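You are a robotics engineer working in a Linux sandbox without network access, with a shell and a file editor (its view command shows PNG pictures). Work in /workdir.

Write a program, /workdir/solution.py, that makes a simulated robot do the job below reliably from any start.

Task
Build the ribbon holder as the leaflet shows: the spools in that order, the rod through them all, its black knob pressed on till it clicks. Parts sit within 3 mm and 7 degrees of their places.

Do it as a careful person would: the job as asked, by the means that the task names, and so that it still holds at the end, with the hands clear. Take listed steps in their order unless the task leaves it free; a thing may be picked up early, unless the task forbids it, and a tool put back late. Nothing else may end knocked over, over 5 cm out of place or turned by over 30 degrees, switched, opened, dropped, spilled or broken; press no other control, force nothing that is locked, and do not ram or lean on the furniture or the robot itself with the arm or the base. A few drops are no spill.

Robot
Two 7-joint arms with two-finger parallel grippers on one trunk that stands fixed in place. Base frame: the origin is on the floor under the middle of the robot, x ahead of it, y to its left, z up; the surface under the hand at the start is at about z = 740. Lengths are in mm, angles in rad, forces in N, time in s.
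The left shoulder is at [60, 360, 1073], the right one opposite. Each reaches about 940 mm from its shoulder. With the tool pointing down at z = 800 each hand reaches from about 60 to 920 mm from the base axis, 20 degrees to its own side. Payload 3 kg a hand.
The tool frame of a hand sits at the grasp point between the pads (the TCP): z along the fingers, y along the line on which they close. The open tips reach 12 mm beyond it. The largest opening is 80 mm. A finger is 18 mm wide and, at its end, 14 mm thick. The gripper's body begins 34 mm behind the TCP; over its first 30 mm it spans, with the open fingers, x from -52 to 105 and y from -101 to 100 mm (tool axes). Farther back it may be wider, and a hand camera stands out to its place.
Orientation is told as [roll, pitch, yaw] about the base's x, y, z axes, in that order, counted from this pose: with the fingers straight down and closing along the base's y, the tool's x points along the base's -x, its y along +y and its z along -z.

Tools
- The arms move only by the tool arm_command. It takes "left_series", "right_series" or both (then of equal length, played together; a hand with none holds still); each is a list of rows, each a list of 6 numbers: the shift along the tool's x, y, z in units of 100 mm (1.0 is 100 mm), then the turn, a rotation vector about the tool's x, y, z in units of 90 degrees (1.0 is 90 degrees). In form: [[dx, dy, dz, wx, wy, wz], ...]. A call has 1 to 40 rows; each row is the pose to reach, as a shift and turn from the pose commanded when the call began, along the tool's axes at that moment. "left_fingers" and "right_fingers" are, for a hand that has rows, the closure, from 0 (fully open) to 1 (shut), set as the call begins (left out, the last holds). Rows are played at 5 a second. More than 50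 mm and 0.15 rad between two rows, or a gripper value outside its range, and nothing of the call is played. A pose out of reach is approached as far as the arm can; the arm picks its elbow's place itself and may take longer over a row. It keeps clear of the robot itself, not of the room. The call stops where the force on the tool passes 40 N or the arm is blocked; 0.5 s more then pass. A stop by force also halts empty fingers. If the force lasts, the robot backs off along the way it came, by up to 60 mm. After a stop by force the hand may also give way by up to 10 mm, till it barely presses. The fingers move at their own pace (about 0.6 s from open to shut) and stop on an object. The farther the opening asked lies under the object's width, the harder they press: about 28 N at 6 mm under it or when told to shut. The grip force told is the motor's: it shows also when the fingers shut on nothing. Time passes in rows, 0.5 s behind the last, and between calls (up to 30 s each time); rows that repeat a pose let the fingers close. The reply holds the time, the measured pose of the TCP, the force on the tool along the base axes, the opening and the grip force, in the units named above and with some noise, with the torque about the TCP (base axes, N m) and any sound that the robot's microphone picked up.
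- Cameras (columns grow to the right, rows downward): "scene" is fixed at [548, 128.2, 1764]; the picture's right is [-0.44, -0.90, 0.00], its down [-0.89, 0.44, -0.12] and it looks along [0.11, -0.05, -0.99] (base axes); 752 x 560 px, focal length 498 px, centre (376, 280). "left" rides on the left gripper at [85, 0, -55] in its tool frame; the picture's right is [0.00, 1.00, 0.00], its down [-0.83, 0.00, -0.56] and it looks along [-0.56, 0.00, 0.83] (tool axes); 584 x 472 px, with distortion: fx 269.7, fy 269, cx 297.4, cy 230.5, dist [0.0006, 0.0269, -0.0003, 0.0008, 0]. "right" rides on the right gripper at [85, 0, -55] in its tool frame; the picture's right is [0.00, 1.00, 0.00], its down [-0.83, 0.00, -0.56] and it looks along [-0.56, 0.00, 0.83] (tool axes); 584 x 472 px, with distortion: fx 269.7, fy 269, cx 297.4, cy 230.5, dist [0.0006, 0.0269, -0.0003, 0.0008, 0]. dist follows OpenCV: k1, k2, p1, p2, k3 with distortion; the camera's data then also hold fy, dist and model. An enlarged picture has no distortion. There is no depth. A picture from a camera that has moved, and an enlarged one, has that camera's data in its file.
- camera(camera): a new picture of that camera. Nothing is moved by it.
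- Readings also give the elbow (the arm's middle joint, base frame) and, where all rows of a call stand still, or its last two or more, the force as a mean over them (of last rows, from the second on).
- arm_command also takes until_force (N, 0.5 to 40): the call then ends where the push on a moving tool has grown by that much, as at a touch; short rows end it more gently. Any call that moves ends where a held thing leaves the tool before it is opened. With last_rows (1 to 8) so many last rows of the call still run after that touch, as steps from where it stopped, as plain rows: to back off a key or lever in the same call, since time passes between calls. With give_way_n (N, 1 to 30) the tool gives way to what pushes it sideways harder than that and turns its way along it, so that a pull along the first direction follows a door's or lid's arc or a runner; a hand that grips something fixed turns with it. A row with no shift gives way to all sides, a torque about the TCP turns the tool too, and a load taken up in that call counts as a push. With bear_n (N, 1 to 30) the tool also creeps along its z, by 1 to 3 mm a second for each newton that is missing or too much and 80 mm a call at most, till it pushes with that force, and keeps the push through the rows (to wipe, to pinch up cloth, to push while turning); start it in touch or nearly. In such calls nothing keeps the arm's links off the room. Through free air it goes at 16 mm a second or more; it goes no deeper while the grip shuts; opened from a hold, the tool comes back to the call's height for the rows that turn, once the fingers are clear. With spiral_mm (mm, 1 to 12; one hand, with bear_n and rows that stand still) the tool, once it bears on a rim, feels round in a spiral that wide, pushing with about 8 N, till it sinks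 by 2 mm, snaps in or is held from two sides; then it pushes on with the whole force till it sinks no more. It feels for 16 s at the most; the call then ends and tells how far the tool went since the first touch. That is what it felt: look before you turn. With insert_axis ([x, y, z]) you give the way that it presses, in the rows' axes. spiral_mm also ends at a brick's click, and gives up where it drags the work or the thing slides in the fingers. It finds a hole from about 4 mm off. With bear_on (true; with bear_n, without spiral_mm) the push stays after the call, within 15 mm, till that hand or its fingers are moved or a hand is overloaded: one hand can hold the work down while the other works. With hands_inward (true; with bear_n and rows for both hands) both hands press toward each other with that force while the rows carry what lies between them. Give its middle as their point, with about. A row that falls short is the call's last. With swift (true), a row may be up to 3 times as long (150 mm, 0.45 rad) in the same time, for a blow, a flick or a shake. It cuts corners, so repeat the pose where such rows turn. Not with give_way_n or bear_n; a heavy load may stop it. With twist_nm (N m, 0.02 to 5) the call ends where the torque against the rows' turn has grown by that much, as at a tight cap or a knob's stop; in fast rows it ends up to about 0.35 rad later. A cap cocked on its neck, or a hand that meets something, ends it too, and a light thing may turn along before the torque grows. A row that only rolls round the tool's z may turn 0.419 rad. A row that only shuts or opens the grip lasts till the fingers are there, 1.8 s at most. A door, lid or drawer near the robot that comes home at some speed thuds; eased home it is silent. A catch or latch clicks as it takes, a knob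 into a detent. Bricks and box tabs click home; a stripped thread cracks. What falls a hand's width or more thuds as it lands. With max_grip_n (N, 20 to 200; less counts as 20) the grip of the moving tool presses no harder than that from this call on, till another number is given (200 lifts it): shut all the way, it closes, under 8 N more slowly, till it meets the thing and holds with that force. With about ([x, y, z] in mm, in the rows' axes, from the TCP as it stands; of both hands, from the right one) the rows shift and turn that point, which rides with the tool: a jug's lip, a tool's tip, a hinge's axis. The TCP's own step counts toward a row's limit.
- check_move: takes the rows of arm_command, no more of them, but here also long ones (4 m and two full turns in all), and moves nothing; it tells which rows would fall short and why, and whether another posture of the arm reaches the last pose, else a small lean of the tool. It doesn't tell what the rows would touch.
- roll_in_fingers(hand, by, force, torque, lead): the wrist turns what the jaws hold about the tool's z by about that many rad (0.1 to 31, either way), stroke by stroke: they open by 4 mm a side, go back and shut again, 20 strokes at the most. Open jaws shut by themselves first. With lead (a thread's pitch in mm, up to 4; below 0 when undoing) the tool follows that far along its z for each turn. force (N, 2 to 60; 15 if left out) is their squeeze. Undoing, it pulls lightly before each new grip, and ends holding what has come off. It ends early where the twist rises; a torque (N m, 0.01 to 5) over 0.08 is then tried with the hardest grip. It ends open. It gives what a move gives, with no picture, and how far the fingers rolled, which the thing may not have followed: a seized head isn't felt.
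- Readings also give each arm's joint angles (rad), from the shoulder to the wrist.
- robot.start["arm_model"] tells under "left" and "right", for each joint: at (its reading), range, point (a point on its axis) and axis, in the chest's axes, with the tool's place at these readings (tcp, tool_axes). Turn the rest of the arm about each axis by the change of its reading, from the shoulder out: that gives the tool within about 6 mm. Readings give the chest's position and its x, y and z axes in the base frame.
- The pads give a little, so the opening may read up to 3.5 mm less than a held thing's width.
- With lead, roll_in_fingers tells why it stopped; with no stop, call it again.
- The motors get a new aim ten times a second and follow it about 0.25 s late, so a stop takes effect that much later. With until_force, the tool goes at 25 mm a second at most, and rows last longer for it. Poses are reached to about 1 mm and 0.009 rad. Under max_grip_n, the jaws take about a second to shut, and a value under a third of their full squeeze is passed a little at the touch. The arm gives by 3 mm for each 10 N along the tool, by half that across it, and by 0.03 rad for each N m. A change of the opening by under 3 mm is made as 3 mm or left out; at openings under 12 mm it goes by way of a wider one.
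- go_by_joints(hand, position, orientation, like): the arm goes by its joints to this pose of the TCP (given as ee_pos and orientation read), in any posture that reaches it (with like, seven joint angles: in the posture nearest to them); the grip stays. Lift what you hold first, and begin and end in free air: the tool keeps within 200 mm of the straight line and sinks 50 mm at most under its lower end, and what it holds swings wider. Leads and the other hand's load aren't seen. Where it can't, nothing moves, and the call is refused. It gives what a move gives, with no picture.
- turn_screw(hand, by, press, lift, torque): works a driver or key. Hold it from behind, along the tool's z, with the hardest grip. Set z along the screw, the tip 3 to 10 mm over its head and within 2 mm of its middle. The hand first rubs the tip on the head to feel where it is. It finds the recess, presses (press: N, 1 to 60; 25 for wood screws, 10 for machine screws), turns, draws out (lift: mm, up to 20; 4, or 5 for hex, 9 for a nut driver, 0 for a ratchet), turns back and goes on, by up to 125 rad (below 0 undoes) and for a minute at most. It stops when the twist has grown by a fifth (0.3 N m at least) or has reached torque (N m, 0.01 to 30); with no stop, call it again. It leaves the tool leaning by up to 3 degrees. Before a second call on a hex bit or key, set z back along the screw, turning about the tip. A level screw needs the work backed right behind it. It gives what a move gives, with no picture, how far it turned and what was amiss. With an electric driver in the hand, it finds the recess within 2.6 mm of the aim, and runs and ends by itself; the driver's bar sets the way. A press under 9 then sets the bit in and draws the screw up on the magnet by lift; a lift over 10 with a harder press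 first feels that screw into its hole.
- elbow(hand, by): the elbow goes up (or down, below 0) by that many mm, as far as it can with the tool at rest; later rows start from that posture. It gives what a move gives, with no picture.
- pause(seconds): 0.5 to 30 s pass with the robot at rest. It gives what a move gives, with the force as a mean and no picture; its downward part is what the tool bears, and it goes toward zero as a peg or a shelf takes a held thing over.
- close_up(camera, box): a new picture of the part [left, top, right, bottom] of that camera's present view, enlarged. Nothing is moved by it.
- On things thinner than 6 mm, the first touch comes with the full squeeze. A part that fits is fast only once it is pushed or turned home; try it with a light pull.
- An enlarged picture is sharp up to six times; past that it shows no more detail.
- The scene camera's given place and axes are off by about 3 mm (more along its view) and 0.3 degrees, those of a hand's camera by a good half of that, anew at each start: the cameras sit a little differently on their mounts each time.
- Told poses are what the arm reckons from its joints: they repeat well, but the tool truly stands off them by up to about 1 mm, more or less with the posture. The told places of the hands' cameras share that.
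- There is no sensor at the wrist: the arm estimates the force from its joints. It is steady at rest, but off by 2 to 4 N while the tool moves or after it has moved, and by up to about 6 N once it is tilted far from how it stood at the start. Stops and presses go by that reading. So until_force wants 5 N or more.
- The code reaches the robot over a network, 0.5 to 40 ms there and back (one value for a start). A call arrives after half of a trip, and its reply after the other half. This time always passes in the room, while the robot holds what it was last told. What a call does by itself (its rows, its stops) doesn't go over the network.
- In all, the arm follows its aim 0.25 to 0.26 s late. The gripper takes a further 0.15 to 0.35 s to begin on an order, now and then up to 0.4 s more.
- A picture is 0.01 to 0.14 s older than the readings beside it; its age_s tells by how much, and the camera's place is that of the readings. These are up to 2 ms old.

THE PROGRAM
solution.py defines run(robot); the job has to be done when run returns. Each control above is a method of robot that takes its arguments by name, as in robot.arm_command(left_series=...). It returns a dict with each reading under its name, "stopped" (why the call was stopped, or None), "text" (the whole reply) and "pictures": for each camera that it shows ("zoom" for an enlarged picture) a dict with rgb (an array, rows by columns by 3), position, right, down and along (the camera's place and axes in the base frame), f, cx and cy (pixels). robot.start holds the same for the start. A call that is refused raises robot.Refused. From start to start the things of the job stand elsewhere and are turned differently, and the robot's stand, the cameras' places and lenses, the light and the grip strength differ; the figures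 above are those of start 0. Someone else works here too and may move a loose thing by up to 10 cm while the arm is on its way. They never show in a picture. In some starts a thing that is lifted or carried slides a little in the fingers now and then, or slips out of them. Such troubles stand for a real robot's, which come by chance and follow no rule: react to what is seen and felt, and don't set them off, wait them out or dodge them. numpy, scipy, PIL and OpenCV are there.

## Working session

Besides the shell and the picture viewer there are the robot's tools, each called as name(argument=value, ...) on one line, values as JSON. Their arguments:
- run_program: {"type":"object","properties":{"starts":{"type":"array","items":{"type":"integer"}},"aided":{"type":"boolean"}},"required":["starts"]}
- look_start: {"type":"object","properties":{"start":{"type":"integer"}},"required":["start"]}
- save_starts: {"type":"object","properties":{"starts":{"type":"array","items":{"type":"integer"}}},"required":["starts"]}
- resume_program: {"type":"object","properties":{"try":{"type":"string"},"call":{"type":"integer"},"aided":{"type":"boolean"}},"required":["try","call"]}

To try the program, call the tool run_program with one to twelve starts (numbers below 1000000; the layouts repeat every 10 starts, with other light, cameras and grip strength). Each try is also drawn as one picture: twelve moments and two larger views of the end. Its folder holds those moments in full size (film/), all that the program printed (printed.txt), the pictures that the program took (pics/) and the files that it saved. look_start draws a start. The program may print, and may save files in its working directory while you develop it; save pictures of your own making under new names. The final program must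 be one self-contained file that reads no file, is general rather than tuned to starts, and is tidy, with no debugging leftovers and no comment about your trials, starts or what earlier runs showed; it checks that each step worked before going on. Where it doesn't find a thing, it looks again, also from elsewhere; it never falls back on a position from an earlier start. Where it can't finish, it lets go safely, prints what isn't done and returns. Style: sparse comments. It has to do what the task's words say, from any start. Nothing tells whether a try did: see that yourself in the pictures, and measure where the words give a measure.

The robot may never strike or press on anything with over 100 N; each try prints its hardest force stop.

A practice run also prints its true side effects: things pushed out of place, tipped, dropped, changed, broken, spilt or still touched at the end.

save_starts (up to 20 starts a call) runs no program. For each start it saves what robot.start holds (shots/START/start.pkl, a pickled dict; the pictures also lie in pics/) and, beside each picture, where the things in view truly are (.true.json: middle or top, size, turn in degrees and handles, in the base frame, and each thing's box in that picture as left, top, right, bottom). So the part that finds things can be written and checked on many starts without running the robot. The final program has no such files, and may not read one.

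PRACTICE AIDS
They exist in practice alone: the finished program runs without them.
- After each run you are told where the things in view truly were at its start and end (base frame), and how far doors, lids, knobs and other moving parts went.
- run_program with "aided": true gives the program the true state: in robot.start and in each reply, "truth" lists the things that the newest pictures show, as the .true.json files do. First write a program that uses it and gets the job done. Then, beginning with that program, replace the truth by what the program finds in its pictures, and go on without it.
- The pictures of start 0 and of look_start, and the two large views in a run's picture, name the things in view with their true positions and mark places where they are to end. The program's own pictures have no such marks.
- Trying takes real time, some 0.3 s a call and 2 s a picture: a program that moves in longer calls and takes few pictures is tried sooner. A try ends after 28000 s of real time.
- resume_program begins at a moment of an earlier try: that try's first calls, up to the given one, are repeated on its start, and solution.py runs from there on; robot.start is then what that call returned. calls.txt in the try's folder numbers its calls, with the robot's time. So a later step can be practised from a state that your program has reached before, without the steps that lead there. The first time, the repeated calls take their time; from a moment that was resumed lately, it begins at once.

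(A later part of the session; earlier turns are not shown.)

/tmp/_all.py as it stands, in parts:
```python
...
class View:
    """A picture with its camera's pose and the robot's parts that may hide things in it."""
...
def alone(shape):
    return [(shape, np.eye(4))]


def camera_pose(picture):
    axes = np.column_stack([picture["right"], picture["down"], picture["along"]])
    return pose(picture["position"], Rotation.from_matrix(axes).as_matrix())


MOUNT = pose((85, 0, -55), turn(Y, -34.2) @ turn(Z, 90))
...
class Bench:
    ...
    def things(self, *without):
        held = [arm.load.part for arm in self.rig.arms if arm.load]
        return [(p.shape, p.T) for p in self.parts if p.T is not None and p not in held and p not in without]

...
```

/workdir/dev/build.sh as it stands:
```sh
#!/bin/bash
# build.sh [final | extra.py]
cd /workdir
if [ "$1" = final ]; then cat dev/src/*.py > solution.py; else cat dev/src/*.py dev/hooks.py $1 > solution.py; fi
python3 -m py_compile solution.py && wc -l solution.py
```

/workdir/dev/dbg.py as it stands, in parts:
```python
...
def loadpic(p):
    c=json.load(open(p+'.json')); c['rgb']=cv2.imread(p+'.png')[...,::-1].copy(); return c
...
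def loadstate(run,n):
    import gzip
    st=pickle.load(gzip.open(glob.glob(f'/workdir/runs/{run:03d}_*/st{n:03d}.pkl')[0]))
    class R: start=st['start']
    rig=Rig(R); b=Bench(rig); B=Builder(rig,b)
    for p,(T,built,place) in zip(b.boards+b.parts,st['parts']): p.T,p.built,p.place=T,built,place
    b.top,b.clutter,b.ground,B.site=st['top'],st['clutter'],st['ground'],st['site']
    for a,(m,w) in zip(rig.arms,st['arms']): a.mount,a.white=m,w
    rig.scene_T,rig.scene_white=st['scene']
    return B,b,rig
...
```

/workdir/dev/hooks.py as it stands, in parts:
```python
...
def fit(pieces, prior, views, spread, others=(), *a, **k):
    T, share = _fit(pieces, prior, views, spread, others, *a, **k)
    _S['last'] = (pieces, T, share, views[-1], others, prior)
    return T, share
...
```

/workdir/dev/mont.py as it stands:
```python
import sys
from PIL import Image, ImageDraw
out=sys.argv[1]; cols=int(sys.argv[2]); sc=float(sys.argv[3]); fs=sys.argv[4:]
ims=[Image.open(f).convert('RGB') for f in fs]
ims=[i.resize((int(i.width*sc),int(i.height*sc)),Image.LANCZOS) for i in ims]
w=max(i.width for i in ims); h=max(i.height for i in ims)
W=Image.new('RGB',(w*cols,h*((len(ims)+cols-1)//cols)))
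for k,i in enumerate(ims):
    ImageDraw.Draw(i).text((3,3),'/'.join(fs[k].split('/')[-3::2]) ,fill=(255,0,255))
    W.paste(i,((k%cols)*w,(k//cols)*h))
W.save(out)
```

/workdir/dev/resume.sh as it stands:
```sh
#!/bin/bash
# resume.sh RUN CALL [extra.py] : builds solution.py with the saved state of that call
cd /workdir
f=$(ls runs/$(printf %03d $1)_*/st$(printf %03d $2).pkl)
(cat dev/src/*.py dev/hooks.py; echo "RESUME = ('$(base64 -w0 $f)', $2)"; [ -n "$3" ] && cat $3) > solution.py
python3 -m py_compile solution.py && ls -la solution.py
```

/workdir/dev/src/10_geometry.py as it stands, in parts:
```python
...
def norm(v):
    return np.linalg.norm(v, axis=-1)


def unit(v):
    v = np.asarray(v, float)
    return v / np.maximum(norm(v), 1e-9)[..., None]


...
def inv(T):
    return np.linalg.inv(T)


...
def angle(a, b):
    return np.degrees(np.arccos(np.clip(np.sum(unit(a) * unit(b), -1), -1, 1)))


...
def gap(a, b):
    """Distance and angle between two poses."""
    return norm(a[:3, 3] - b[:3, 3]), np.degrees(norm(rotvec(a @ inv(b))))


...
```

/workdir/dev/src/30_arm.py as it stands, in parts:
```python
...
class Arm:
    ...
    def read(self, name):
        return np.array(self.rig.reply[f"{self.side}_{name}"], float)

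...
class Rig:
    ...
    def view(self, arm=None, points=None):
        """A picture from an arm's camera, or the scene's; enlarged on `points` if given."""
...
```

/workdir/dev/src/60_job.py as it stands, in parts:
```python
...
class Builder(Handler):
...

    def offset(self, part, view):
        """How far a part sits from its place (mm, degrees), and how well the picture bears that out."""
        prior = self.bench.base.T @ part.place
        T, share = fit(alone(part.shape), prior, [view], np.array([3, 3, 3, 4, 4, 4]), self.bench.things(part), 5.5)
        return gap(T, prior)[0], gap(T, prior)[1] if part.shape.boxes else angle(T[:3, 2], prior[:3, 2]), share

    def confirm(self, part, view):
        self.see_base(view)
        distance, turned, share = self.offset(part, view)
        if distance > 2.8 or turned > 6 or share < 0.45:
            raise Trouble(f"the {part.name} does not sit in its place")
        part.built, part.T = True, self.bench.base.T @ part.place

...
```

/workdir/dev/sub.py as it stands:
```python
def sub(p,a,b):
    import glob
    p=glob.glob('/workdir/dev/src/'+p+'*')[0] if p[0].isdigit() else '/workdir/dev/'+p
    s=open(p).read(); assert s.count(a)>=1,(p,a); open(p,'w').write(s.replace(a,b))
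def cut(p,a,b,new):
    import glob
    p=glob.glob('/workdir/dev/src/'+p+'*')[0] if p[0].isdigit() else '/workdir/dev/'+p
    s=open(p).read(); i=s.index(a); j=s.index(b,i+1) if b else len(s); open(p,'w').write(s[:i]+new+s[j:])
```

```bash
cd /workdir; python3 - <<'E'
exec(open('dev/sub.py').read())
cut('60','    def offset(','    def confirm(','''    def offset(self, part, view):
        """How far a part sits from its place (mm, degrees), and how well the picture bears that out."""
        prior = self.bench.base.T @ part.place
        T, share = fit(alone(part.shape), prior, [view], np.array([3, 3, 3, 4, 4, 4]), self.bench.things(part), 5.5)
        error, ray = (T - prior)[:3, 3], unit(prior[:3, 3] - view.eye)
        turned = gap(T, prior)[1] if part.shape.boxes else angle(T[:3, 2], prior[:3, 2])
        return norm(error - 0.6 * (error @ ray) * ray), turned, share

''')
E
cat > dev/lg.sh <<'E'
#!/bin/bash
# lg.sh RUN [from-line] : condensed log
f=$(ls /workdir/runs/$(printf %03d $1)_*/log.txt)
grep -v "noreach\| base 0.[89]\| base 1.0\|look .* 0.[89]\|free short \[ *-\?0\.[0-9]* *-\?0\.[0-9]* *-\?0\.\|grip 0.[89].*moved \[ *-\?[01]\.[0-9]* *-\?[01]\.[0-9]* *-\?[01]\.\|it sank and" $f | tail -n +${2:-1} | sed 's/  */ /g' | cut -c1-${3:-125}
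E
chmod +x dev/lg.sh; dev/build.sh
```

```text
1789 solution.py
```

run_program(starts=[10,2,3])

```text
start 10: the program ran to its end; ended at 588 s after 419 calls; force stops 0; side effects: none; picture: runs/025_start10/film.png
truly, at the start (base frame, mm): ribbon holder base middle [733.0, 63.0, 751.0], turned 51.0 degrees; satin ribbon spool middle [795.0, 248.0, 771.0], turned 38.0 degrees; satin ribbon spool middle [705.0, 331.0, 771.0], turned 38.0 degrees; satin ribbon spool middle [795.0, 358.0, 771.0], turned 38.0 degrees; satin ribbon spool middle [705.0, 275.0, 771.0], turned 38.0 degrees; satin ribbon spool middle [795.0, 303.0, 771.0], turned 38.0 degrees; end panel middle [600.0, 256.0, 746.0], turned 88.0 degrees; end panel middle [727.0, -127.0, 754.0], turned 3.0 degrees; spool rod middle [751.0, -270.0, 764.0], turned -90.0 degrees; top rail middle [723.0, -200.0, 754.0], turned 0.0 degrees; rod knob middle [897.0, 101.0, 750.0], turned -15.0 degrees; holder parts board middle [750.0, -195.0, 752.0], turned -90.0 degrees; yellow t-shirt middle [772.0, -473.0, 762.0], its own corners (two of the hem, then the upper outer ends) [[721.0, -480.0, 745.0], [740.0, -471.0, 742.0], [810.0, -530.0, 741.0], [688.0, -395.0, 741.0]], the middle of its top edge [820.0, -429.0, 742.0], 22% lying open; reel board middle [750.0, 303.0, 747.0], turned -90.0 degrees
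truly, at the end (base frame, mm): ribbon holder base middle [691.0, 68.0, 751.0], turned -71.0 degrees; satin ribbon spool middle [671.0, 123.0, 778.0], turned 20.0 degrees; satin ribbon spool middle [681.0, 95.0, 778.0], turned -154.0 degrees; satin ribbon spool middle [691.0, 68.0, 778.0], turned 19.0 degrees; satin ribbon spool middle [700.0, 41.0, 778.0], turned 20.0 degrees; satin ribbon spool middle [710.0, 14.0, 778.0], turned 19.0 degrees; end panel middle [663.0, 148.0, 796.0], turned 109.0 degrees; end panel middle [719.0, -11.0, 796.0], turned -71.0 degrees; spool rod middle [691.0, 66.0, 778.0], turned 19.0 degrees; top rail middle [723.0, -198.0, 754.0], turned 0.0 degrees; rod knob middle [725.0, 197.0, 751.0], turned 166.0 degrees
the pink spool does not go into its seat
time_s: 484.1
left_ee_pos: [654.3, 168.9, 783.8]
left_orientation: [-0.002, 1.089, 1.929]
left_wrist_force: [-7.7, 15.6, 6.0]
left_wrist_torque: [-0.11, -0.24, -0.02]
left_gripper_width: 21.1
left_finger_force: 28.2
left_joint angles: [0.339, 0.723, -0.222, 1.997, 1.878, 1.042, 0.52]
left_elbow: [320.1, 288.2, 1257.1]
right_ee_pos: [734.4, -51.5, 783.6]
right_orientation: [-0.001, -0.412, 1.909]
right_wrist_force: [5.5, -12.3, 0.2]
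right_wrist_torque: [0.0, 0.05, 0.01]
right_gripper_width: 0.0
right_finger_force: 21.5
right_joint angles: [-0.321, 1.391, 1.066, 1.262, -0.787, 1.004, -1.293]
right_elbow: [384.9, -392.0, 1090.1]
left joints allow a turn about the tool's z of: [4.712, -1.571]
chest position: [-0.2, -0.2, 1073.0]
chest axes: [[1.0, 0.0, 0.0002], [0.0, 1.0, 0.0], [-0.0002, 0.0, 1.0]] (np.float64(3.682665296811756), np.float64(0.6666750135807189)) [-97.8   2.   28.5]
the knob does not sit in its place
there is no way to take the knob
the left arm stopped on its way: None

start 2: the program ran to its end; ended at 307 s after 198 calls; force stops 0; side effects: none; picture: runs/025_start2/film.png
truly, at the start (base frame, mm): ribbon holder base middle [756.0, -77.0, 751.0], turned -113.0 degrees; satin ribbon spool middle [795.0, 98.0, 771.0], turned 38.0 degrees; satin ribbon spool middle [705.0, 181.0, 771.0], turned 38.0 degrees; satin ribbon spool middle [795.0, 208.0, 771.0], turned 38.0 degrees; satin ribbon spool middle [705.0, 125.0, 771.0], turned 38.0 degrees; satin ribbon spool middle [795.0, 153.0, 771.0], turned 38.0 degrees; end panel middle [866.0, -282.0, 754.0], turned 13.0 degrees; end panel middle [612.0, -178.0, 746.0], turned -94.0 degrees; spool rod middle [757.0, -457.0, 764.0], turned -87.0 degrees; top rail middle [726.0, -388.0, 754.0], turned 3.0 degrees; rod knob middle [636.0, -331.0, 758.0], turned -115.0 degrees; reel board middle [750.0, 153.0, 747.0], turned -90.0 degrees; holder parts board middle [753.0, -382.0, 752.0], turned -87.0 degrees
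truly, at the end (base frame, mm): ribbon holder base middle [688.0, -68.0, 751.0], turned -70.0 degrees; satin ribbon spool middle [795.0, 98.0, 771.0], turned 38.0 degrees; satin ribbon spool middle [705.0, 181.0, 771.0], turned 38.0 degrees; satin ribbon spool middle [795.0, 208.0, 771.0], turned 38.0 degrees; satin ribbon spool middle [705.0, 125.0, 771.0], turned 38.0 degrees; satin ribbon spool middle [795.0, 153.0, 771.0], turned 38.0 degrees; end panel middle [801.0, -217.0, 746.0], turned 12.0 degrees; end panel middle [716.0, -147.0, 796.0], turned -70.0 degrees; spool rod middle [754.0, -473.0, 764.0], turned -90.0 degrees; top rail middle [726.0, -402.0, 754.0], turned 1.0 degrees; rod knob middle [638.0, -341.0, 758.0], turned -118.0 degrees; holder parts board middle [753.0, -399.0, 752.0], turned -90.0 degrees
the first panel does not go into its seat
there is no way to take the second panel
the fingers did not close on the second panel
the right arm stopped on its way: stopped in row 1 (right hand): the held thing left the tool; the commanded pose is now the measured one
the second panel slipped out of the fingers

start 3: the program ran to its end; ended at 409 s after 318 calls; force stops 0; side effects: ribbon rod is still touched; ribbon knob is still touched; picture: runs/025_start3/film.png
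truly, at the start (base frame, mm): ribbon holder base middle [824.0, 80.0, 751.0], turned 47.0 degrees; satin ribbon spool middle [795.0, 248.0, 771.0], turned 38.0 degrees; satin ribbon spool middle [705.0, 331.0, 771.0], turned 38.0 degrees; satin ribbon spool middle [795.0, 358.0, 771.0], turned 38.0 degrees; satin ribbon spool middle [705.0, 275.0, 771.0], turned 38.0 degrees; satin ribbon spool middle [795.0, 303.0, 771.0], turned 38.0 degrees; end panel middle [628.0, 137.0, 746.0], turned 2.0 degrees; end panel middle [632.0, -3.0, 746.0], turned -91.0 degrees; spool rod middle [784.0, -278.0, 764.0], turned -80.0 degrees; top rail middle [745.0, -214.0, 754.0], turned 10.0 degrees; rod knob middle [645.0, -290.0, 758.0], turned 105.0 degrees; reel board middle [750.0, 303.0, 747.0], turned -90.0 degrees; holder parts board middle [770.0, -204.0, 752.0], turned -80.0 degrees
truly, at the end (base frame, mm): ribbon holder base middle [690.0, 84.0, 751.0], turned -70.0 degrees; satin ribbon spool middle [671.0, 139.0, 778.0], turned 20.0 degrees; satin ribbon spool middle [680.0, 112.0, 778.0], turned 20.0 degrees; satin ribbon spool middle [690.0, 84.0, 778.0], turned 20.0 degrees; satin ribbon spool middle [700.0, 57.0, 778.0], turned 20.0 degrees; end panel middle [662.0, 163.0, 796.0], turned 110.0 degrees; end panel middle [718.0, 7.0, 796.0], turned 110.0 degrees; spool rod middle [691.0, 82.0, 778.0], turned 20.0 degrees; top rail middle [745.0, -215.0, 754.0], turned 10.0 degrees; rod knob middle [645.0, -292.0, 809.0], turned 105.0 degrees; holder parts board middle [771.0, -206.0, 752.0], turned -80.0 degrees; yellow t-shirt middle [772.0, -473.0, 762.0], its own corners (two of the hem, then the upper outer ends) [[721.0, -480.0, 745.0], [740.0, -471.0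, 742.0], [810.0, -530.0, 741.0], [688.0, -395.0, 741.0]], the middle of its top edge [820.0, -429.0, 742.0], 22% lying open; reel board middle [751.0, 303.0, 747.0], turned -90.0 degrees; leaflet middle [1074.0, 0.0, 873.0], turned -92.0 degrees
the left arm stopped on its way: None
the left arm stopped on its way: None
f.recover()
    ~~~~~~~~~~~~^^
  File "solution.py", line 1735, in g
    try: r = f(self, *a, **k)
             ~^^^^^^^^^^^^^^^
  File "solution.py", line 1654, in recover
    arm.move(shift(z=max(0, TABLE + 130 - arm.T[2, 3])) @ arm.T, pace=15)
    ~~~~~~~~^^^^^^^^^^^^^^^^^^^^^^^^^^^^^^^^^^^^^^^^^^^^^^^^^^^^^^^^^^^^^
  File "solution.py", line 694, in move
    raise Trouble(f"the {self.side} arm stopped on its way: {reply['stopped']}")
<run_path>.Trouble: the left arm stopped on its way: None
```

```bash
cd /workdir; sed -i 's|f=.*|f=$(ls /workdir/runs/$(printf %03d ${1%_*})_start$([[ $1 == *_* ]] \&\& echo ${1#*_} \|\| echo "*")/log.txt)|' dev/lg.sh; sed -i 's|f=$(ls runs.*|f=$(ls runs/$(printf %03d ${1%_*})_start$([[ $1 == *_* ]] \&\& echo ${1#*_} \|\| echo "*")/st$(printf %03d $2).pkl)|' dev/resume.sh; dev/lg.sh 25_10
```

```text
 4 find base [730.8 60.1 751.2] [ 0.6 0.8 -0. ]
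 7 look base 0.76 [732.4 63.8 751.4] moved [1.6 3.7 0.2] [-0. -0.2 -0.1]
 10 find parts board [ 750.5 -194.9 744.6] [ 1. -0. -0.]
 11 find reel board [750.3 303.2 748.2] [ 1. -0. -0.]
 12 find base [732.4 63.8 751.2] [ 0.6 0.8 -0. ]
 13 find top rail [ 722.8 -199.1 754.7] [ 1. -0. -0.]
 14 find first panel [600.1 256.7 746. ] [0. 1. 0.]
 15 find second panel [ 726.8 -126.1 754.7] [ 1. 0. -0.]
 16 find red spool [794.1 248.1 772. ] [ 0. -1. -0.]
 17 find yellow spool [704.4 330.9 771.6] [ 0. -1. -0.]
 18 find green spool [794.1 357.8 771.3] [ 0. -1. -0.]
 19 find blue spool [704.2 275. 772. ] [ 0. -1. -0.]
 20 find pink spool [794.2 302.9 771.6] [ 0. -1. -0.]
 21 find rod [ 654.3 -269.8 764. ] [ 1. -0. -0.]
 22 find knob [896.6 101.2 750. ] [-0. -0. 1.]
 22 mounts ['[ 0.3 -1.7 0.5] [ 0. 0. -0.]', '[-2.5 0.3 0.6] [ 0. -0. -0.]']
 22 == lay_base wall 63
 30 picked base left c0.4 [732.6 63.5 764. ] y-38.7 t4.0 -> [690.1 70. 764.7] y-160.0 t4.1 w34.9
 35 feel left hit short [0.7 0.4 3.3] F [-0.3 0. -0.4]
 38 == lower first panel wall 105
 38 restage first panel 
 46 picked first panel left c2.1 [599.6 241.4 755.9] y-91.8 t16.2 -> [614. -12.5 756.2] y89.7 t16.2 w47.4
 52 feel left hit short [ 0.8 -0.4 3. ] F [0.2 0.5 0.4]
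 64 picked first panel left c2.7 [613.9 -43.5 756.2] y-90.6 t32.0 -> [658.8 158.9 810.4] y-70.4 t-58.1 w47.4
 74 feel left free short [-0.1 -0.1 6.9] F [-2. 0.5 18.3]
 78 check panel 0.86 [662.7 148.4 795.7] moved [ 0.3 -0.6 0.1] [0.8 0.5 0.5]
 78 == lower second panel wall 210
 78 restage second panel 
 88 picked second panel right c0.5 [ 748.4 -125.3 763. ] y1.8 t8.2 -> [ 652.9 -600.9 755.3] y-60.3 t8.0 w47.4
 93 feel right hit short [0.3 0.2 2.7] F [0.7 0.1 0.5]
104 picked second panel right c3.2 [ 650.1 -594.2 756. ] y-60.0 t36.1 -> [722.9 -18.6 811.2] y109.7 t-53.9 w47.4
115 feel right hit short [ 0.7 -0.2 10.4] F [ 0.5 -0.4 0. ]
116 worm [-1. -0.5 -0.8] [-0.1 -0.5 -0.2] F [4. 1. 7.1]
117 grip 0.81 [716.8 -8.3 794.4] moved [-0. -0.2 -2.6] [-1.5 -0.2 -0. ]
120 check panel 0.88 [717. -9.3 794.3] moved [0.5 0.1 0.1] [ 1.4 0.9 -0.3]
120 == lower red spool wall 342
130 picked red spool left c1.0 [794.8 245.8 775.1] y-89.4 t17.7 -> [668.9 121.8 781.4] y-69.8 t17.9 w49.3
139 feel left hit short [-0.4 -0. 2.3] F [0.2 0.4 1.7]
142 check red 0.95 [668.8 124.2 777. ] moved [ 0.1 0.4 -0.3] [-2.3 -0.8 -0.1]
142 == lower yellow spool wall 389
150 picked yellow spool left c1.0 [705.4 329.9 775.2] y-89.8 t9.9 -> [678.9 96.1 782.4] y-69.5 t9.8 w49.0
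159 feel left hit short [ 0.8 -1. 3.1] F [0.7 1.5 1.9]
162 check yellow 0.87 [679.1 95.7 776. ] moved [ 0.3 -0.8 -1.4] [-4. -1.5 0.1]
162 == lower green spool wall 425
168 feel left free short [-0.8 0.2 -1. ] F [0.4 0.9 1.5]
170 picked green spool left c4.4 [795.7 356.6 774.8] y-90.3 t14.0 -> [689.2 68.1 781.7] y-69.9 t13.8 w49.3
177 feel left hit short [ 0.6 -0.2 3.2] F [0.9 1. 0.2]
180 check green 0.90 [689.6 68.6 773.8] moved [ 0.7 -0.9 -3.4] [0.3 0.1 0.6]
180 == lower blue spool wall 458
188 picked blue spool left c3.0 [705.8 273.1 774.6] y-90.0 t17.7 -> [698.3 43.9 782. ] y110.3 t17.8 w49.3
198 feel left hit short [-0.8 -0.2 10.5] F [-0.1 0.1 0.3]
206 feel left hit short [-0.1 0.1 10. ] F [-0.2 -0.7 -0.2]
210 feel left free short [ 0.5 -1. 0.6] F [-1. 0.5 -0.3]
214 feel left free short [ 0.4 -0.2 2.9] F [1. 1.2 5.3]
217 check blue 0.88 [699. 41.8 777.1] moved [ 0.1 0.3 -0.1] [1. 0.4 0.1]
217 == lower pink spool wall 531
225 picked pink spool left c2.8 [795.4 304. 776.8] y90.1 t17.8 -> [708.4 15.5 783.1] y109.9 t18.2 w49.0
230 feel left free short [0.2 1.2 0.3] F [-0.8 0.4 0.7]
234 feel left hit short [-0.1 0.3 10.5] F [-1.2 -0.5 -0.2]
242 feel left hit short [ 0.1 0.3 10.6] F [-1.1 1. 0.2]
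250 feel left hit short [ 0.5 0.6 10.6] F [-1.9 0.7 -0.1]
251 TROUBLE in lower the pink spool does not go into its seat
251 == recover wall 594
258 feel left hit short [ 0.4 -0.3 2.7] F [-0.1 -1.2 1.8]
266 == lower pink spool wall 619
274 picked pink spool left c2.8 [804.3 131.4 771.3] y89.9 t17.3 -> [708.7 16.8 783.4] y110.2 t17.9 w49.0
283 feel left hit short [ 0.1 0.6 10.3] F [-0.4 -0.9 -0.9]
285 base 0.73 [688.7 68.1 750. ] moved [-0.1 -0.1 -1. ] [0.1 0. 0. ]
291 feel left hit short [ 0.4 0.7 10.5] F [-0.7 0.3 1.4]
293 base 0.72 [689. 68.5 750.2] moved [ 0.2 0.4 -0.8] [ 0.1 0.1 -0. ]
299 feel left hit short [0.2 0.4 2.8] F [-1.7 1. 0.5]
302 check pink 0.86 [708.6 14.7 777.1] moved [-0.5 0.9 -0.2] [1.9 0.7 0.1]
302 == thread_rod wall 691
312 picked rod right c5.1 [ 654.8 -273.6 772.5] y-0.7 t-21.6 -> [723. -24.2 787.3] y110.1 t-22.2 w20.8
315 base 0.74 [689.7 70.7 749.4] moved [ 0.7 2.4 -1.6] [ 0. 0. -0.]
329 == press_knob wall 751
339 picked knob left c6.8 [895.7 101.2 757.1] y-15.4 t-32.2 -> [653.8 168.6 779.2] y109.9 t57.8 w21.4
342 feel right free short [-0.4 -0.5 -1.5] F [ 1.5 0. -0.7]
345 grip 0.79 [648. 184. 794.4] moved [-0.2 0.7 -2.2] [3.6 1.3 0. ]
347 grip 0.79 [647.2 181.3 776.3] moved [ 0.2 -0.2 -1.3] [1. 0.4 0. ]
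351 feel left free short [-1.3 9.4 1.5] F [-7.7 15.6 6. ]
352 grip 0.88 [656.6 163.2 775.9] moved [-0.8 2.2 -2.4] [ 0.6 0.2 -0. ]
356 check knob 0.19 [655.1 163.6 777.6] moved [ 1.4 -0. 0.4] [-0. -0. -0.1]
356 TROUBLE in press_knob the knob does not sit in its place
356 == recover wall 846
364 search knob
366 find knob [674.7 195.1 751. ] [ 0.6 -0.8 0. ]
366 == press_knob wall 869
366 restage knob 
366 drag knob
372 feel left hit short [0.4 0.3 5.4] F [-0.8 1. 0.9]
376 restage knob 
376 drag knob
382 feel left hit short [0.1 1.1 8.9] F [-0.5 1.1 0.3]
386 restage knob 
386 drag knob
392 feel left hit short [-0.3 -0. 7.8] F [-0.3 0.1 0.6]
396 look knob 0.72 [729. 205. 751.8] moved [-3.2 5.6 0.6] [ 5. -0.2 3.5]
396 restage knob 
401 TROUBLE in pick there is no way to take the knob
401 == recover wall 945
406 == press_knob wall 956
406 restage knob 
406 drag knob
412 feel left hit short [-0.2 0.3 8.6] F [1. 0.6 1.4]
414 TROUBLE in drag the left arm stopped on its way: None
414 == recover wall 977
419 END wall 988
```

```bash
cd /workdir; d=runs/025_start10; python3 dev/mont.py /tmp/a.png 3 1.0 $d/f285.jpg $d/f318.jpg $d/f321.jpg $d/f345.jpg $d/f347.jpg $d/f352.jpg 2>&1 | tail -1; ls $d | grep f3 | tr '\n' ' '; sed -n '/== thread_rod/,/== recover/p' $d/log.txt | sed 's/  */ /g' | cut -c1-110
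```

```text
FileNotFoundError: [Errno 2] No such file or directory: 'runs/025_start10/f318.jpg'
f302.jpg f308.jpg f315.jpg f317.jpg f321.jpg f335.jpg f345.jpg f347.jpg f352.jpg f356.jpg f363.jpg f369.jpg f376.jpg f379.jpg f386.jpg f389.jpg f396.jpg 302 == thread_rod wall 691
308 look rod 0.92 [ 654.7 -271. 762.9] moved [-0.2 -0. -1.2] [0. 0.1 0. ]
310 feel right free short [0.2 0.2 0. ] F [-1.2 0.7 -0.4]
312 picked rod right c5.1 [ 654.8 -273.6 772.5] y-0.7 t-21.6 -> [723. -24.2 787.3] y110.1 t-22.2 w20.8
315 grip 0.93 [ 797.8 -225.5 800.9] moved [-0.3 1.3 -0.5] [-1.3 -0.5 -0.2]
315 base 0.74 [689.7 70.7 749.4] moved [ 0.7 2.4 -1.6] [ 0. 0. -0.]
317 grip 0.98 [ 795.5 -217.6 776.2] moved [-0.5 1.2 -0.3] [ 1.3 0.5 -0.2]
317 base 0.87 [689.5 69.3 748.9] moved [-0.2 -1.4 -2.1] [ 0. 0.1 -0. ]
321 grip 0.98 [ 792. -210.5 775.9] moved [-0.2 0.5 -0.1] [0. 0. 0.]
321 base 0.85 [690.8 66. 749.6] moved [ 1.3 -3.3 -1.4] [-0. 0. -0.3]
325 feel right free short [-0.7 0.1 -0.3] F [-0.5 -0.5 -0.7]
329 feel right free short [ 0.4 -0.2 0.7] F [ 0.9 0.4 -1. ]
329 == press_knob wall 751
335 look knob 0.89 [898.2 100.6 748.5] moved [ 0. -0. -1.5] [0. 0. 0.]
337 feel left free short [0.3 0.1 0.3] F [-0.3 0.9 1.1]
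339 picked knob left c6.8 [895.7 101.2 757.1] y-15.4 t-32.2 -> [653.8 168.6 779.2] y109.9 t57.8 w21.4
342 feel right free short [-0.4 -0.5 -1.5] F [ 1.5 0. -0.7]
345 grip 0.79 [648. 184. 794.4] moved [-0.2 0.7 -2.2] [3.6 1.3 0. ]
345 base 0.94 [688.9 68.3 749.9] moved [-1.9 2.3 -1.1] [-0.1 0. 0.2]
347 grip 0.79 [647.2 181.3 776.3] moved [ 0.2 -0.2 -1.3] [1. 0.4 0. ]
347 base 0.92 [689.1 68.3 750. ] moved [ 0.2 -0. -1. ] [-0.1 0. 0. ]
351 feel left free short [-1.3 9.4 1.5] F [-7.7 15.6 6. ]
352 grip 0.88 [656.6 163.2 775.9] moved [-0.8 2.2 -2.4] [ 0.6 0.2 -0. ]
352 base 0.95 [689.6 68. 750.2] moved [ 0.6 -0.3 -0.8] [-0.1 0.1 -0.1]
356 base 0.89 [688.2 69.3 750.2] moved [-1.4 1.3 -0.8] [-0. 0.1 0.1]
356 check knob 0.19 [655.1 163.6 777.6] moved [ 1.4 -0. 0.4] [-0. -0. -0.1]
356 TROUBLE in press_knob the knob does not sit in its place
356 == recover wall 846
```

```bash
cd /workdir; d=runs/025_start10; python3 dev/mont.py /tmp/a.png 3 1.0 $d/f285.jpg $d/f317.jpg $d/f321.jpg $d/f347.jpg $d/f352.jpg $d/f356.jpg
```

```text
(no output)
```

View /tmp/a.png

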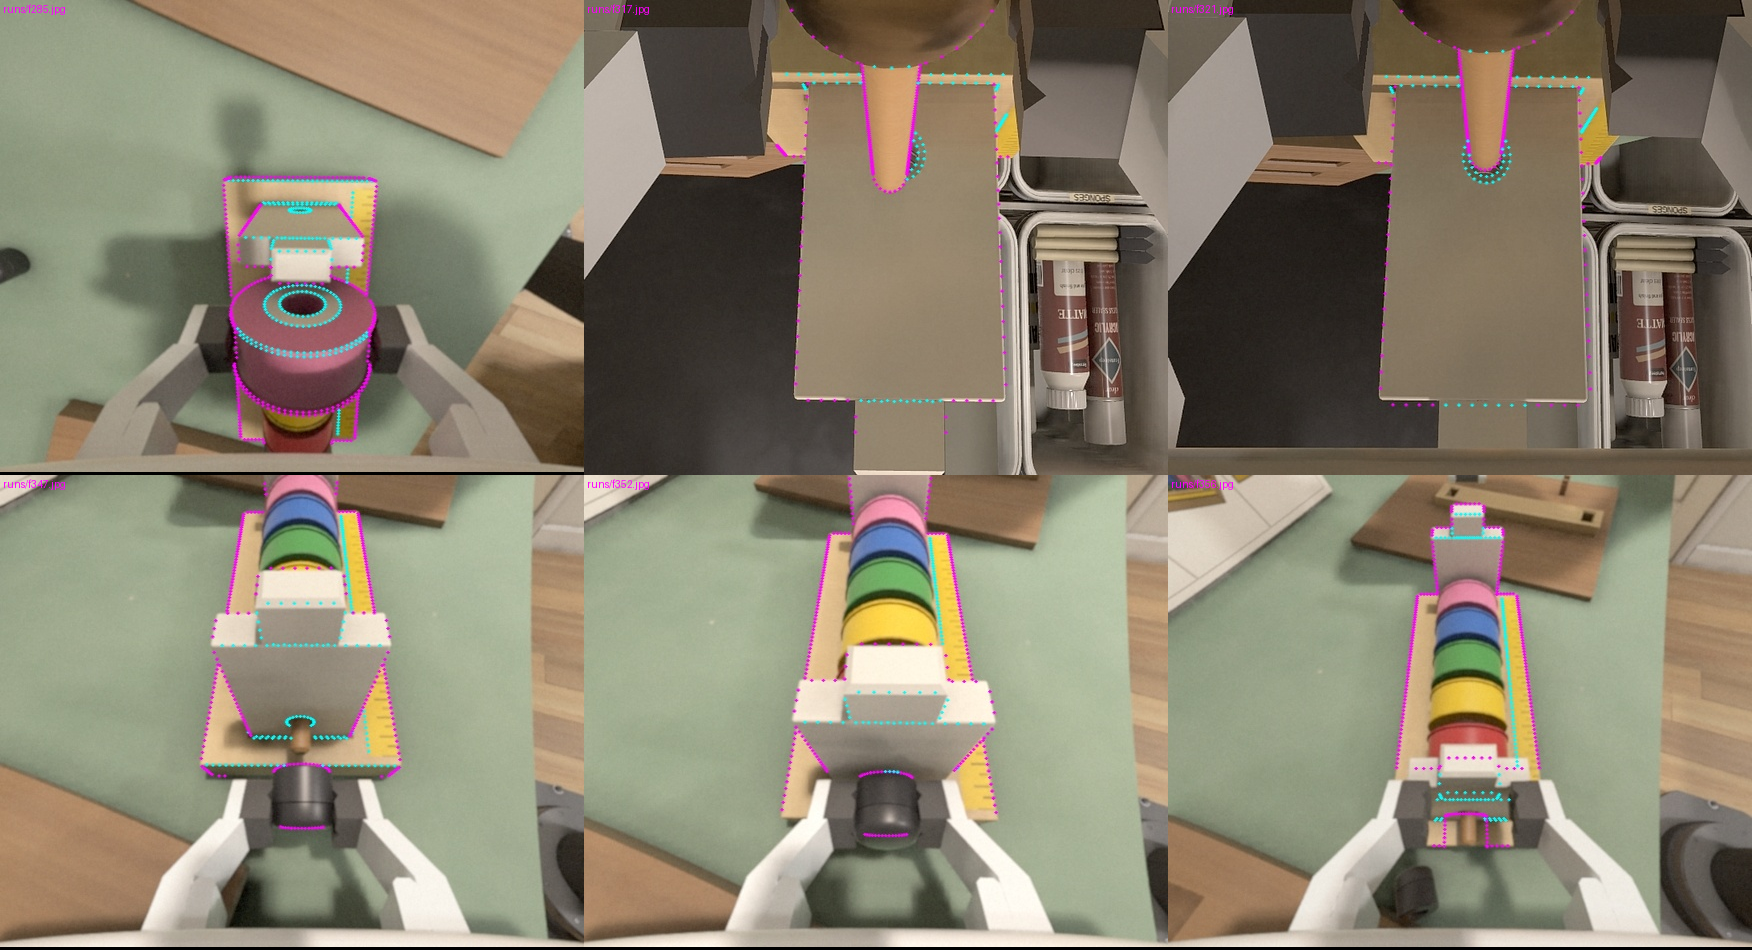

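```bash
cd /workdir; dev/lg.sh 25_2 15 | grep -v "find .* spool"; echo; dev/lg.sh 25_3 15 | grep -v "check\|== lower .* spool\|picked .* spool"
```

```text
 22 mounts ['[0.1 2.1 0.3] [ 0. -0. -0.]', '[-0.7 0.5 -1.8] [ 0. 0. -0.]']
 22 == lay_base wall 68
 30 picked base right c0.1 [756.1 -76.9 766.1] y-22.6 t-0.2 -> [689.6 -70.2 765.5] y19.9 t-0.1 w34.8
 35 feel right hit short [0.3 0.2 4.2] F [-0.4 0.7 -2.1]
 38 == lower first panel wall 103
 46 picked first panel right c3.3 [ 610.8 -194. 756.4] y-94.0 t36.0 -> [ 722.3 -158.6 812.5] y109.9 t-54.0 w47.4
 50 grip 0.83 [ 717.1 -145.3 836.4] moved [-1. 2.6 0.2] [5.7 2.2 0. ]
 57 feel right free short [ 0.8 -0.4 7.1] F [-0.6 1.4 16.3]
 67 feel right free short [ 0.3 -0.3 6.9] F [-0.8 -0.8 17.1]
 77 feel right free short [ 0.6 -0.6 7. ] F [-0.7 0.7 16.2]
 79 TROUBLE in lower the first panel does not go into its seat
 79 == recover wall 205
 86 feel right hit short [ 0.8 -0.7 2.9] F [-1.5 0.4 2. ]
 94 == lower first panel wall 238
102 picked first panel right c3.5 [ 622. -190.1 757.5] y90.3 t35.7 -> [ 720.1 -158.7 809.3] y109.6 t-54.4 w47.4
112 feel right hit short [ 0.5 -0.8 18.2] F [1.3 3. 1.9]
113 worm [ 0.2 0. -1. ] [-0.2 -0.1 2.5] F [2.2 2.7 8. ]
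123 feel right free short [0.8 0.1 7.1] F [-0.3 -0.9 18.6]
127 check panel 0.91 [ 715.2 -146.3 796.4] moved [0.4 0. 0.2] [0.4 0.2 0.2]
127 == lower second panel wall 338
127 restage second panel 
131 TROUBLE in pick there is no way to take the second panel
131 == recover wall 352
136 == lower second panel wall 364
136 restage second panel 
136 drag second panel
143 feel right hit short [ 0.5 1. 11.5] F [-1.5 1. 0.9]
149 find second panel False False
149 search second panel
154 find second panel [ 833.4 -263.1 753.2] [ 1. 0.2 -0. ]
154 restage second panel 
162 TROUBLE in pick the fingers did not close on the second panel
162 == recover wall 451
167 search second panel
169 find second panel [ 832.7 -238.5 746. ] [1. 0.2 0. ]
169 search rod
171 find rod [ 656.7 -473.3 764. ] [1. 0. 0.]
171 == lower second panel wall 475
171 restage second panel 
171 drag second panel
177 feel right hit short [-0.4 -0.3 11.2] F [-2.7 -0.4 0.8]
181 look panel 0.55 [ 788.8 -219. 745.4] moved [ 7.5 -10.3 -0.6] [ 1.7 -2. 2.3]
181 restage second panel 
189 picked second panel right c1.6 [ 820. -212.2 755.6] y-167.5 t8.3 -> [ 603.5 -193.3 755.8] y-30.0 t8.3 w38.9
191 STOP stopped in row 1 (right hand): the held thing left the tool; the commanded pose is now the
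191 TROUBLE in restage the right arm stopped on its way: stopped in row 1 (right hand): the held thing left the tool; the com
191 == recover wall 529
198 END wall 542

 23 mounts ['[-0.3 -0.4 1.4] [ 0. 0. -0.]', '[ 2.2 1.3 -2.6] [ 0. 0. -0.]']
 23 == lay_base wall 76
 23 restage first panel 
 31 picked first panel right c0.1 [631.6 -16.6 753.3] y88.8 t0.1 -> [633.7 -58.7 754.2] y150.1 t0.1 w47.1
 36 feel right hit short [ 0. -0.4 2.6] F [0.3 0.3 1.7]
 39 restage second panel 
 47 picked second panel right c0.2 [641.9 136.8 754. ] y-177.6 t3.9 -> [ 620.8 -470.5 755. ] y60.2 t3.9 w47.1
 52 feel right hit short [-0. -0.3 2.5] F [0.5 2.3 3. ]
 65 picked base left c0.6 [823.4 81. 764.7] y-43.4 t-20.1 -> [691.3 80.5 766.1] y-160.0 t-20.0 w34.8
 68 grip 0.91 [688.1 79.1 783. ] moved [-2.2 -0.9 0.8] [-0.1 0.2 0.1]
 70 feel left hit short [0.1 0.1 3.3] F [ 1.6 -0.1 -1.6]
 73 == lower first panel wall 247
 83 picked first panel right c3.8 [638. -61.5 756.3] y-29.9 t36.0 -> [723. -8.2 812. ] y109.7 t-54.0 w47.4
 94 feel right free short [ 0.4 -0.9 7.3] F [-0.7 -3.9 17.3]
 98 == lower second panel wall 306
107 picked second panel right c3.6 [ 618.9 -473.6 756.9] y-120.0 t44.2 -> [666.2 148.2 811.8] y109.8 t-45.9 w47.1
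118 feel right free short [0.1 0.3 6.3] F [ 0.2 -2.6 12.5]
137 feel left free short [ 0.4 -1. 0.3] F [ 0.4 0.5 -0.9]
141 feel left hit short [-0.3 -0.3 3.4] F [-0.3 0.2 -0.4]
161 feel left hit short [ 0.1 0.4 10.4] F [ 0.5 0.2 -2.2]
169 feel left hit short [0.1 0. 3.3] F [0.6 0.1 1. ]
193 feel left free short [ 0.1 -0.7 2.6] F [-2.8 -0.3 4.8]
214 feel left hit short [-0.1 0.8 2.2] F [ 1.3 0.6 -0.5]
228 base 0.77 [691.7 81.9 751.7] moved [0.3 0.1 0.7] [0.1 0. 0.2]
234 feel left hit short [0.2 0.2 9.3] F [ 1.3 2.3 -0.6]
236 base 0.75 [691.4 81.9 750.1] moved [-0.3 -0. -0.9] [ 0.1 0.1 -0.1]
242 feel left hit short [-0.1 -0.8 11.6] F [ 0.7 0.9 -0.4]
244 base 0.77 [691.4 81.9 750.6] moved [ 0. 0. -0.4] [0.1 0.1 0. ]
250 feel left hit short [-0.2 -0. 2.8] F [ 1.9 -0.2 0.4]
253 == thread_rod wall 622
261 feel right free short [0.6 0.1 1. ] F [-0.1 -1.4 0. ]
263 picked rod right c5.6 [ 689.3 -292.1 775. ] y10.5 t-20.9 -> [724.9 -10.6 789.3] y109.9 t-22.2 w20.4
266 grip 0.98 [ 795.5 -207.3 800.9] moved [-2.2 6.1 -2.1] [1.1 0.4 0.3]
266 base 0.79 [691.7 81. 751.5] moved [-0.1 -0.9 0.5] [0. 0. 0.2]
280 feel right free short [ 0.6 -1.2 -0.1] F [ 2.9 -4.9 1.7]
280 == press_knob wall 682
290 picked knob left c7.7 [ 646.3 -292.5 767.3] y-30.3 t-34.3 -> [653.1 187.2 778.9] y109.8 t58.0 w21.0
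300 SWING
302 feel right free short [-0.2 -0.9 -1.2] F [1.4 0.2 1. ]
315 TROUBLE in press_knob the left arm stopped on its way: None
315 == recover wall 792
318 TROUBLE in recover the left arm stopped on its way: None
318 h>.Trouble: the left arm stopped on its way: None

During handling of the above exception, another exception occurred:

Traceback (most recent call last):
 File "solution.py", line 1786, in run
 try: _run(robot)
 ~~~~^^^^^^^
 File "solution.py", line 1686, in run
 Builder(rig, Bench(rig)).build()
 ~~~~~~~~~~~~~~~~~~~~~~~~~~~~~~^^
 File "solution.py", line 1680, in build
 self.recover()
 ~~~~~~~~~~~~^^
 File "solution.py", line 1735, in g
 try: r = f(self, *a, **k)
 ~^^^^^^^^^^^^^^^
 File "solution.py", line 1654, in recover
 arm.move(shift(z=max(0, TABLE + 130 - arm.T[2, 3])) @ arm.T, pace=15)
 ~~~~~~~~^^^^^^^^^^^^^^^^^^^^^^^^^^^^^^^^^^^^^^^^^^^^^^^^^^^^^^^^^^^^^
 File "solution.py", line 694, in move
 raise Trouble(f"the {self.side} arm stopped on its way: {reply['stopped']}")
<run_path>.Trouble: the left arm stopped on its way: None

318 END wall 797
```

```bash
cd /workdir; sed -n '/^ 46 /,/^ 79 /p' runs/025_start2/log.txt | sed 's/  */ /g' | cut -c1-100; sed -n '/^290 /,/^315 /p' runs/025_start3/log.txt | sed 's/  */ /g' | cut -c1-100;  d=runs/025_start2; ls $d | grep "f1[2-9]" | tr '\n' ' '; python3 dev/mont.py /tmp/a.png 3 1.0 $d/f050.jpg $d/f058.jpg $d/f078.jpg $d/f131.jpg $d/f139.jpg $d/f181.jpg
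```

```text
 46 picked first panel right c3.3 [ 610.8 -194. 756.4] y-94.0 t36.0 -> [ 722.3 -158.6 812.5] y109.9 
 50 grip 0.83 [ 717.1 -145.3 836.4] moved [-1. 2.6 0.2] [5.7 2.2 0. ]
 50 base 0.90 [688.8 -68.9 751.2] moved [-1.4 0.8 0.2] [0. 0. 0.1]
 52 feel right free short [-0.3 0.1 -0.2] F [ 0.9 0.5 -0.2]
 53 grip 0.86 [ 716.8 -147.1 815.9] moved [-0. 0.3 -0.1] [ 0.7 0.3 -0. ]
 53 base 0.98 [688.6 -69.2 750.9] moved [-0.2 -0.2 -0.1] [-0. 0. 0.]
 57 feel right free short [ 0.8 -0.4 7.1] F [-0.6 1.4 16.3]
 58 grip 0.82 [ 717.7 -148.1 796.2] moved [-0.1 -0.1 0.1] [-0.3 0.1 -0. ]
 58 base 0.94 [687.3 -65.2 751.1] moved [-1.3 4. 0.1] [-0. -0. -0.1]
 60 grip 0.94 [ 717.4 -148. 829. ] moved [-0. 0.1 -0. ] [ 0.1 0.1 -0. ]
 60 base 0.97 [688.6 -68.9 751. ] moved [ 1.2 -3.7 0. ] [0. 0. 0.1]
 62 feel right free short [ 0.1 -0.1 0.5] F [1.3 2.1 2.2]
 63 grip 0.87 [ 717. -147.5 816.5] moved [ 0. -0. -0.] [ 0.1 0. -0. ]
 63 base 0.98 [688.5 -68.9 750.9] moved [-0.1 -0. -0.1] [-0. 0. 0.1]
 67 feel right free short [ 0.3 -0.3 6.9] F [-0.8 -0.8 17.1]
 68 grip 0.83 [ 717.4 -147.8 795.9] moved [ 0. -0.2 0. ] [-0.5 -0.1 -0. ]
 68 base 0.91 [686.8 -64.9 750.8] moved [-1.6 4. -0.2] [-0. -0. -0.2]
 70 grip 0.93 [ 716.5 -146.9 828.7] moved [-0. 0.2 -0. ] [ 0.2 0.1 -0. ]
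 70 base 0.97 [687.6 -68. 750.8] moved [ 0.8 -3. -0.2] [0. 0. 0.1]
 72 feel right free short [-0.3 0.5 -0.1] F [2.3 0.7 1.6]
 73 grip 0.85 [ 715.9 -145.9 815.8] moved [-0. 0. -0.] [ 0.3 0.1 -0. ]
 73 base 0.98 [687.8 -68.1 750.9] moved [ 0.2 -0.1 -0.1] [ 0. 0. -0.]
 77 feel right free short [ 0.6 -0.6 7. ] F [-0.7 0.7 16.2]
 78 grip 0.83 [ 717. -147.1 796. ] moved [ 0. -0.1 0. ] [-0.3 -0.1 -0. ]
 78 base 0.93 [686.8 -64.4 750.9] moved [-1. 3.7 -0.1] [-0. -0. -0.2]
 79 TROUBLE in lower the first panel does not go into its seat
290 picked knob left c7.7 [ 646.3 -292.5 767.3] y-30.3 t-34.3 -> [653.1 187.2 778.9] y109.8 t58.0 w2
291 noreach right 6 row 3: the arm would meet the other arm;
292 noreach right 7 row 2: the arm would meet the other arm;
293 noreach right 7 row 6: the arm would meet the other arm;
294 noreach right 11 row 5: the arm would meet the other arm;
295 noreach right 6 row 3: the arm would meet the other arm;
296 noreach right 7 row 2: the arm would meet the other arm;
297 noreach right 7 row 6: the arm would meet the other arm;
298 noreach right 11 row 5: the arm would meet the other arm;
300 SWING
302 feel right free short [-0.2 -0.9 -1.2] F [1.4 0.2 1. ]
303 noreach left 9 row 1: the arm would meet the other arm;
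304 noreach left 7 row 1: the arm would meet the other arm;
305 noreach left 10 row 1: the arm would meet the other arm;
306 noreach left 8 row 1: the arm would meet the other arm;
307 noreach left 12 row 1: the arm would meet the other arm;
308 noreach left 10 row 1: the arm would meet the other arm;
309 noreach left 13 row 1: the arm would meet the other arm;
310 noreach left 11 row 1: the arm would meet the other arm;
311 noreach left 7 row 1: the arm would meet the other arm;
312 noreach left 8 row 1: the arm would meet the other arm;
313 noreach left 10 row 1: the arm would meet the other arm;
314 noreach left 11 row 1: the arm would meet the other arm;
315 TROUBLE in press_knob the left arm stopped on its way: None
f124.jpg f127.jpg f131.jpg f135.jpg f140.jpg f154.jpg f158.jpg f166.jpg f174.jpg f181.jpg f185.jpg f197.jpg Traceback (most recent call last):
  File "/workdir/dev/mont.py", line 4, in <module>
    ims=[Image.open(f).convert('RGB') for f in fs]
         ~~~~~~~~~~^^^
    fp = builtins.open(filename, "rb")
FileNotFoundError: [Errno 2] No such file or directory: 'runs/025_start2/f139.jpg'
```

View /tmp/a.png

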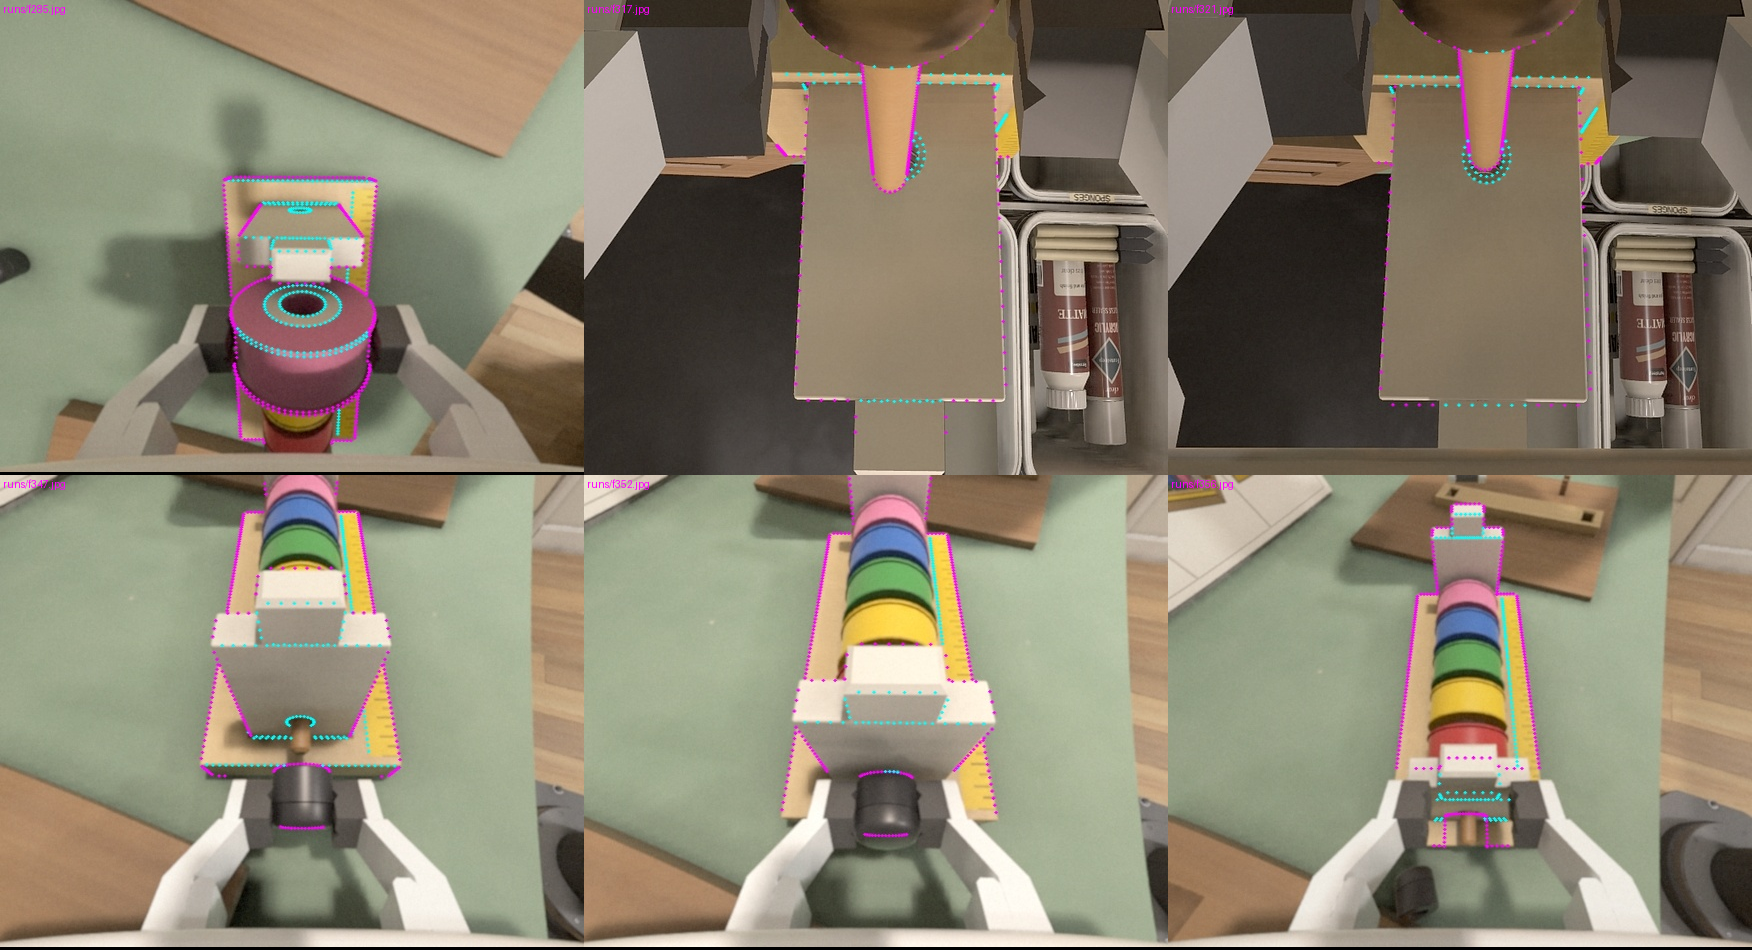

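```bash
cd /workdir; sed -i 's/^ims=/import os\nfs=[f for f in fs if os.path.exists(f)]\nims=/' dev/mont.py
python3 - <<'E'
s=open('/workdir/dev/dbg.py').read()
s=s.replace("glob.glob(f'/workdir/runs/{run:03d}_*/st{n:03d}.pkl')[0]","rundir(run)+f'/st{n:03d}.pkl'")
s+='''
def rundir(run):
    a,_,b=str(run).partition('_'); return glob.glob('/workdir/runs/%03d_start%s'%(int(a),b or '*'))[0]
def handview(run,n,rig,cam=None):
    """the picture taken at call n"""
    d=rundir(run); L=open(d+'/calls.txt').read().split('\\n')
    k=sum(l.split()[-1] in('camera','close_up') for l in L[:n] if l); fs=[f for f in sorted(glob.glob(d+'/pics/*.json'),key=lambda f:int(os.path.basename(f).split('_')[0])) if not os.path.basename(f).startswith('000')]
    tot=sum(l.split()[-1] in('camera','close_up') for l in L if l); c=loadpic(fs[k-1-(tot-len(fs))][:-5]); T=camera_pose(c)
    if T[2,3]>1500: return View(c,rig.scene_T,rig.scene_white)
    a=getattr(rig,cam); return View(c,T@inv(MOUNT)@a.mount,a.white)
'''
open('/workdir/dev/dbg.py','w').write(s)
E
d=runs/025_start2; python3 dev/mont.py /tmp/a.png 3 0.8 $d/pics/000_scene.png $d/f131.jpg $d/f140.jpg $d/f154.jpg $d/f158.jpg $d/f181.jpg; sed -n '/^127 ==/,/^162 /p' $d/log.txt | sed 's/  */ /g' | cut -c1-100
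```

```text
(no output)
```

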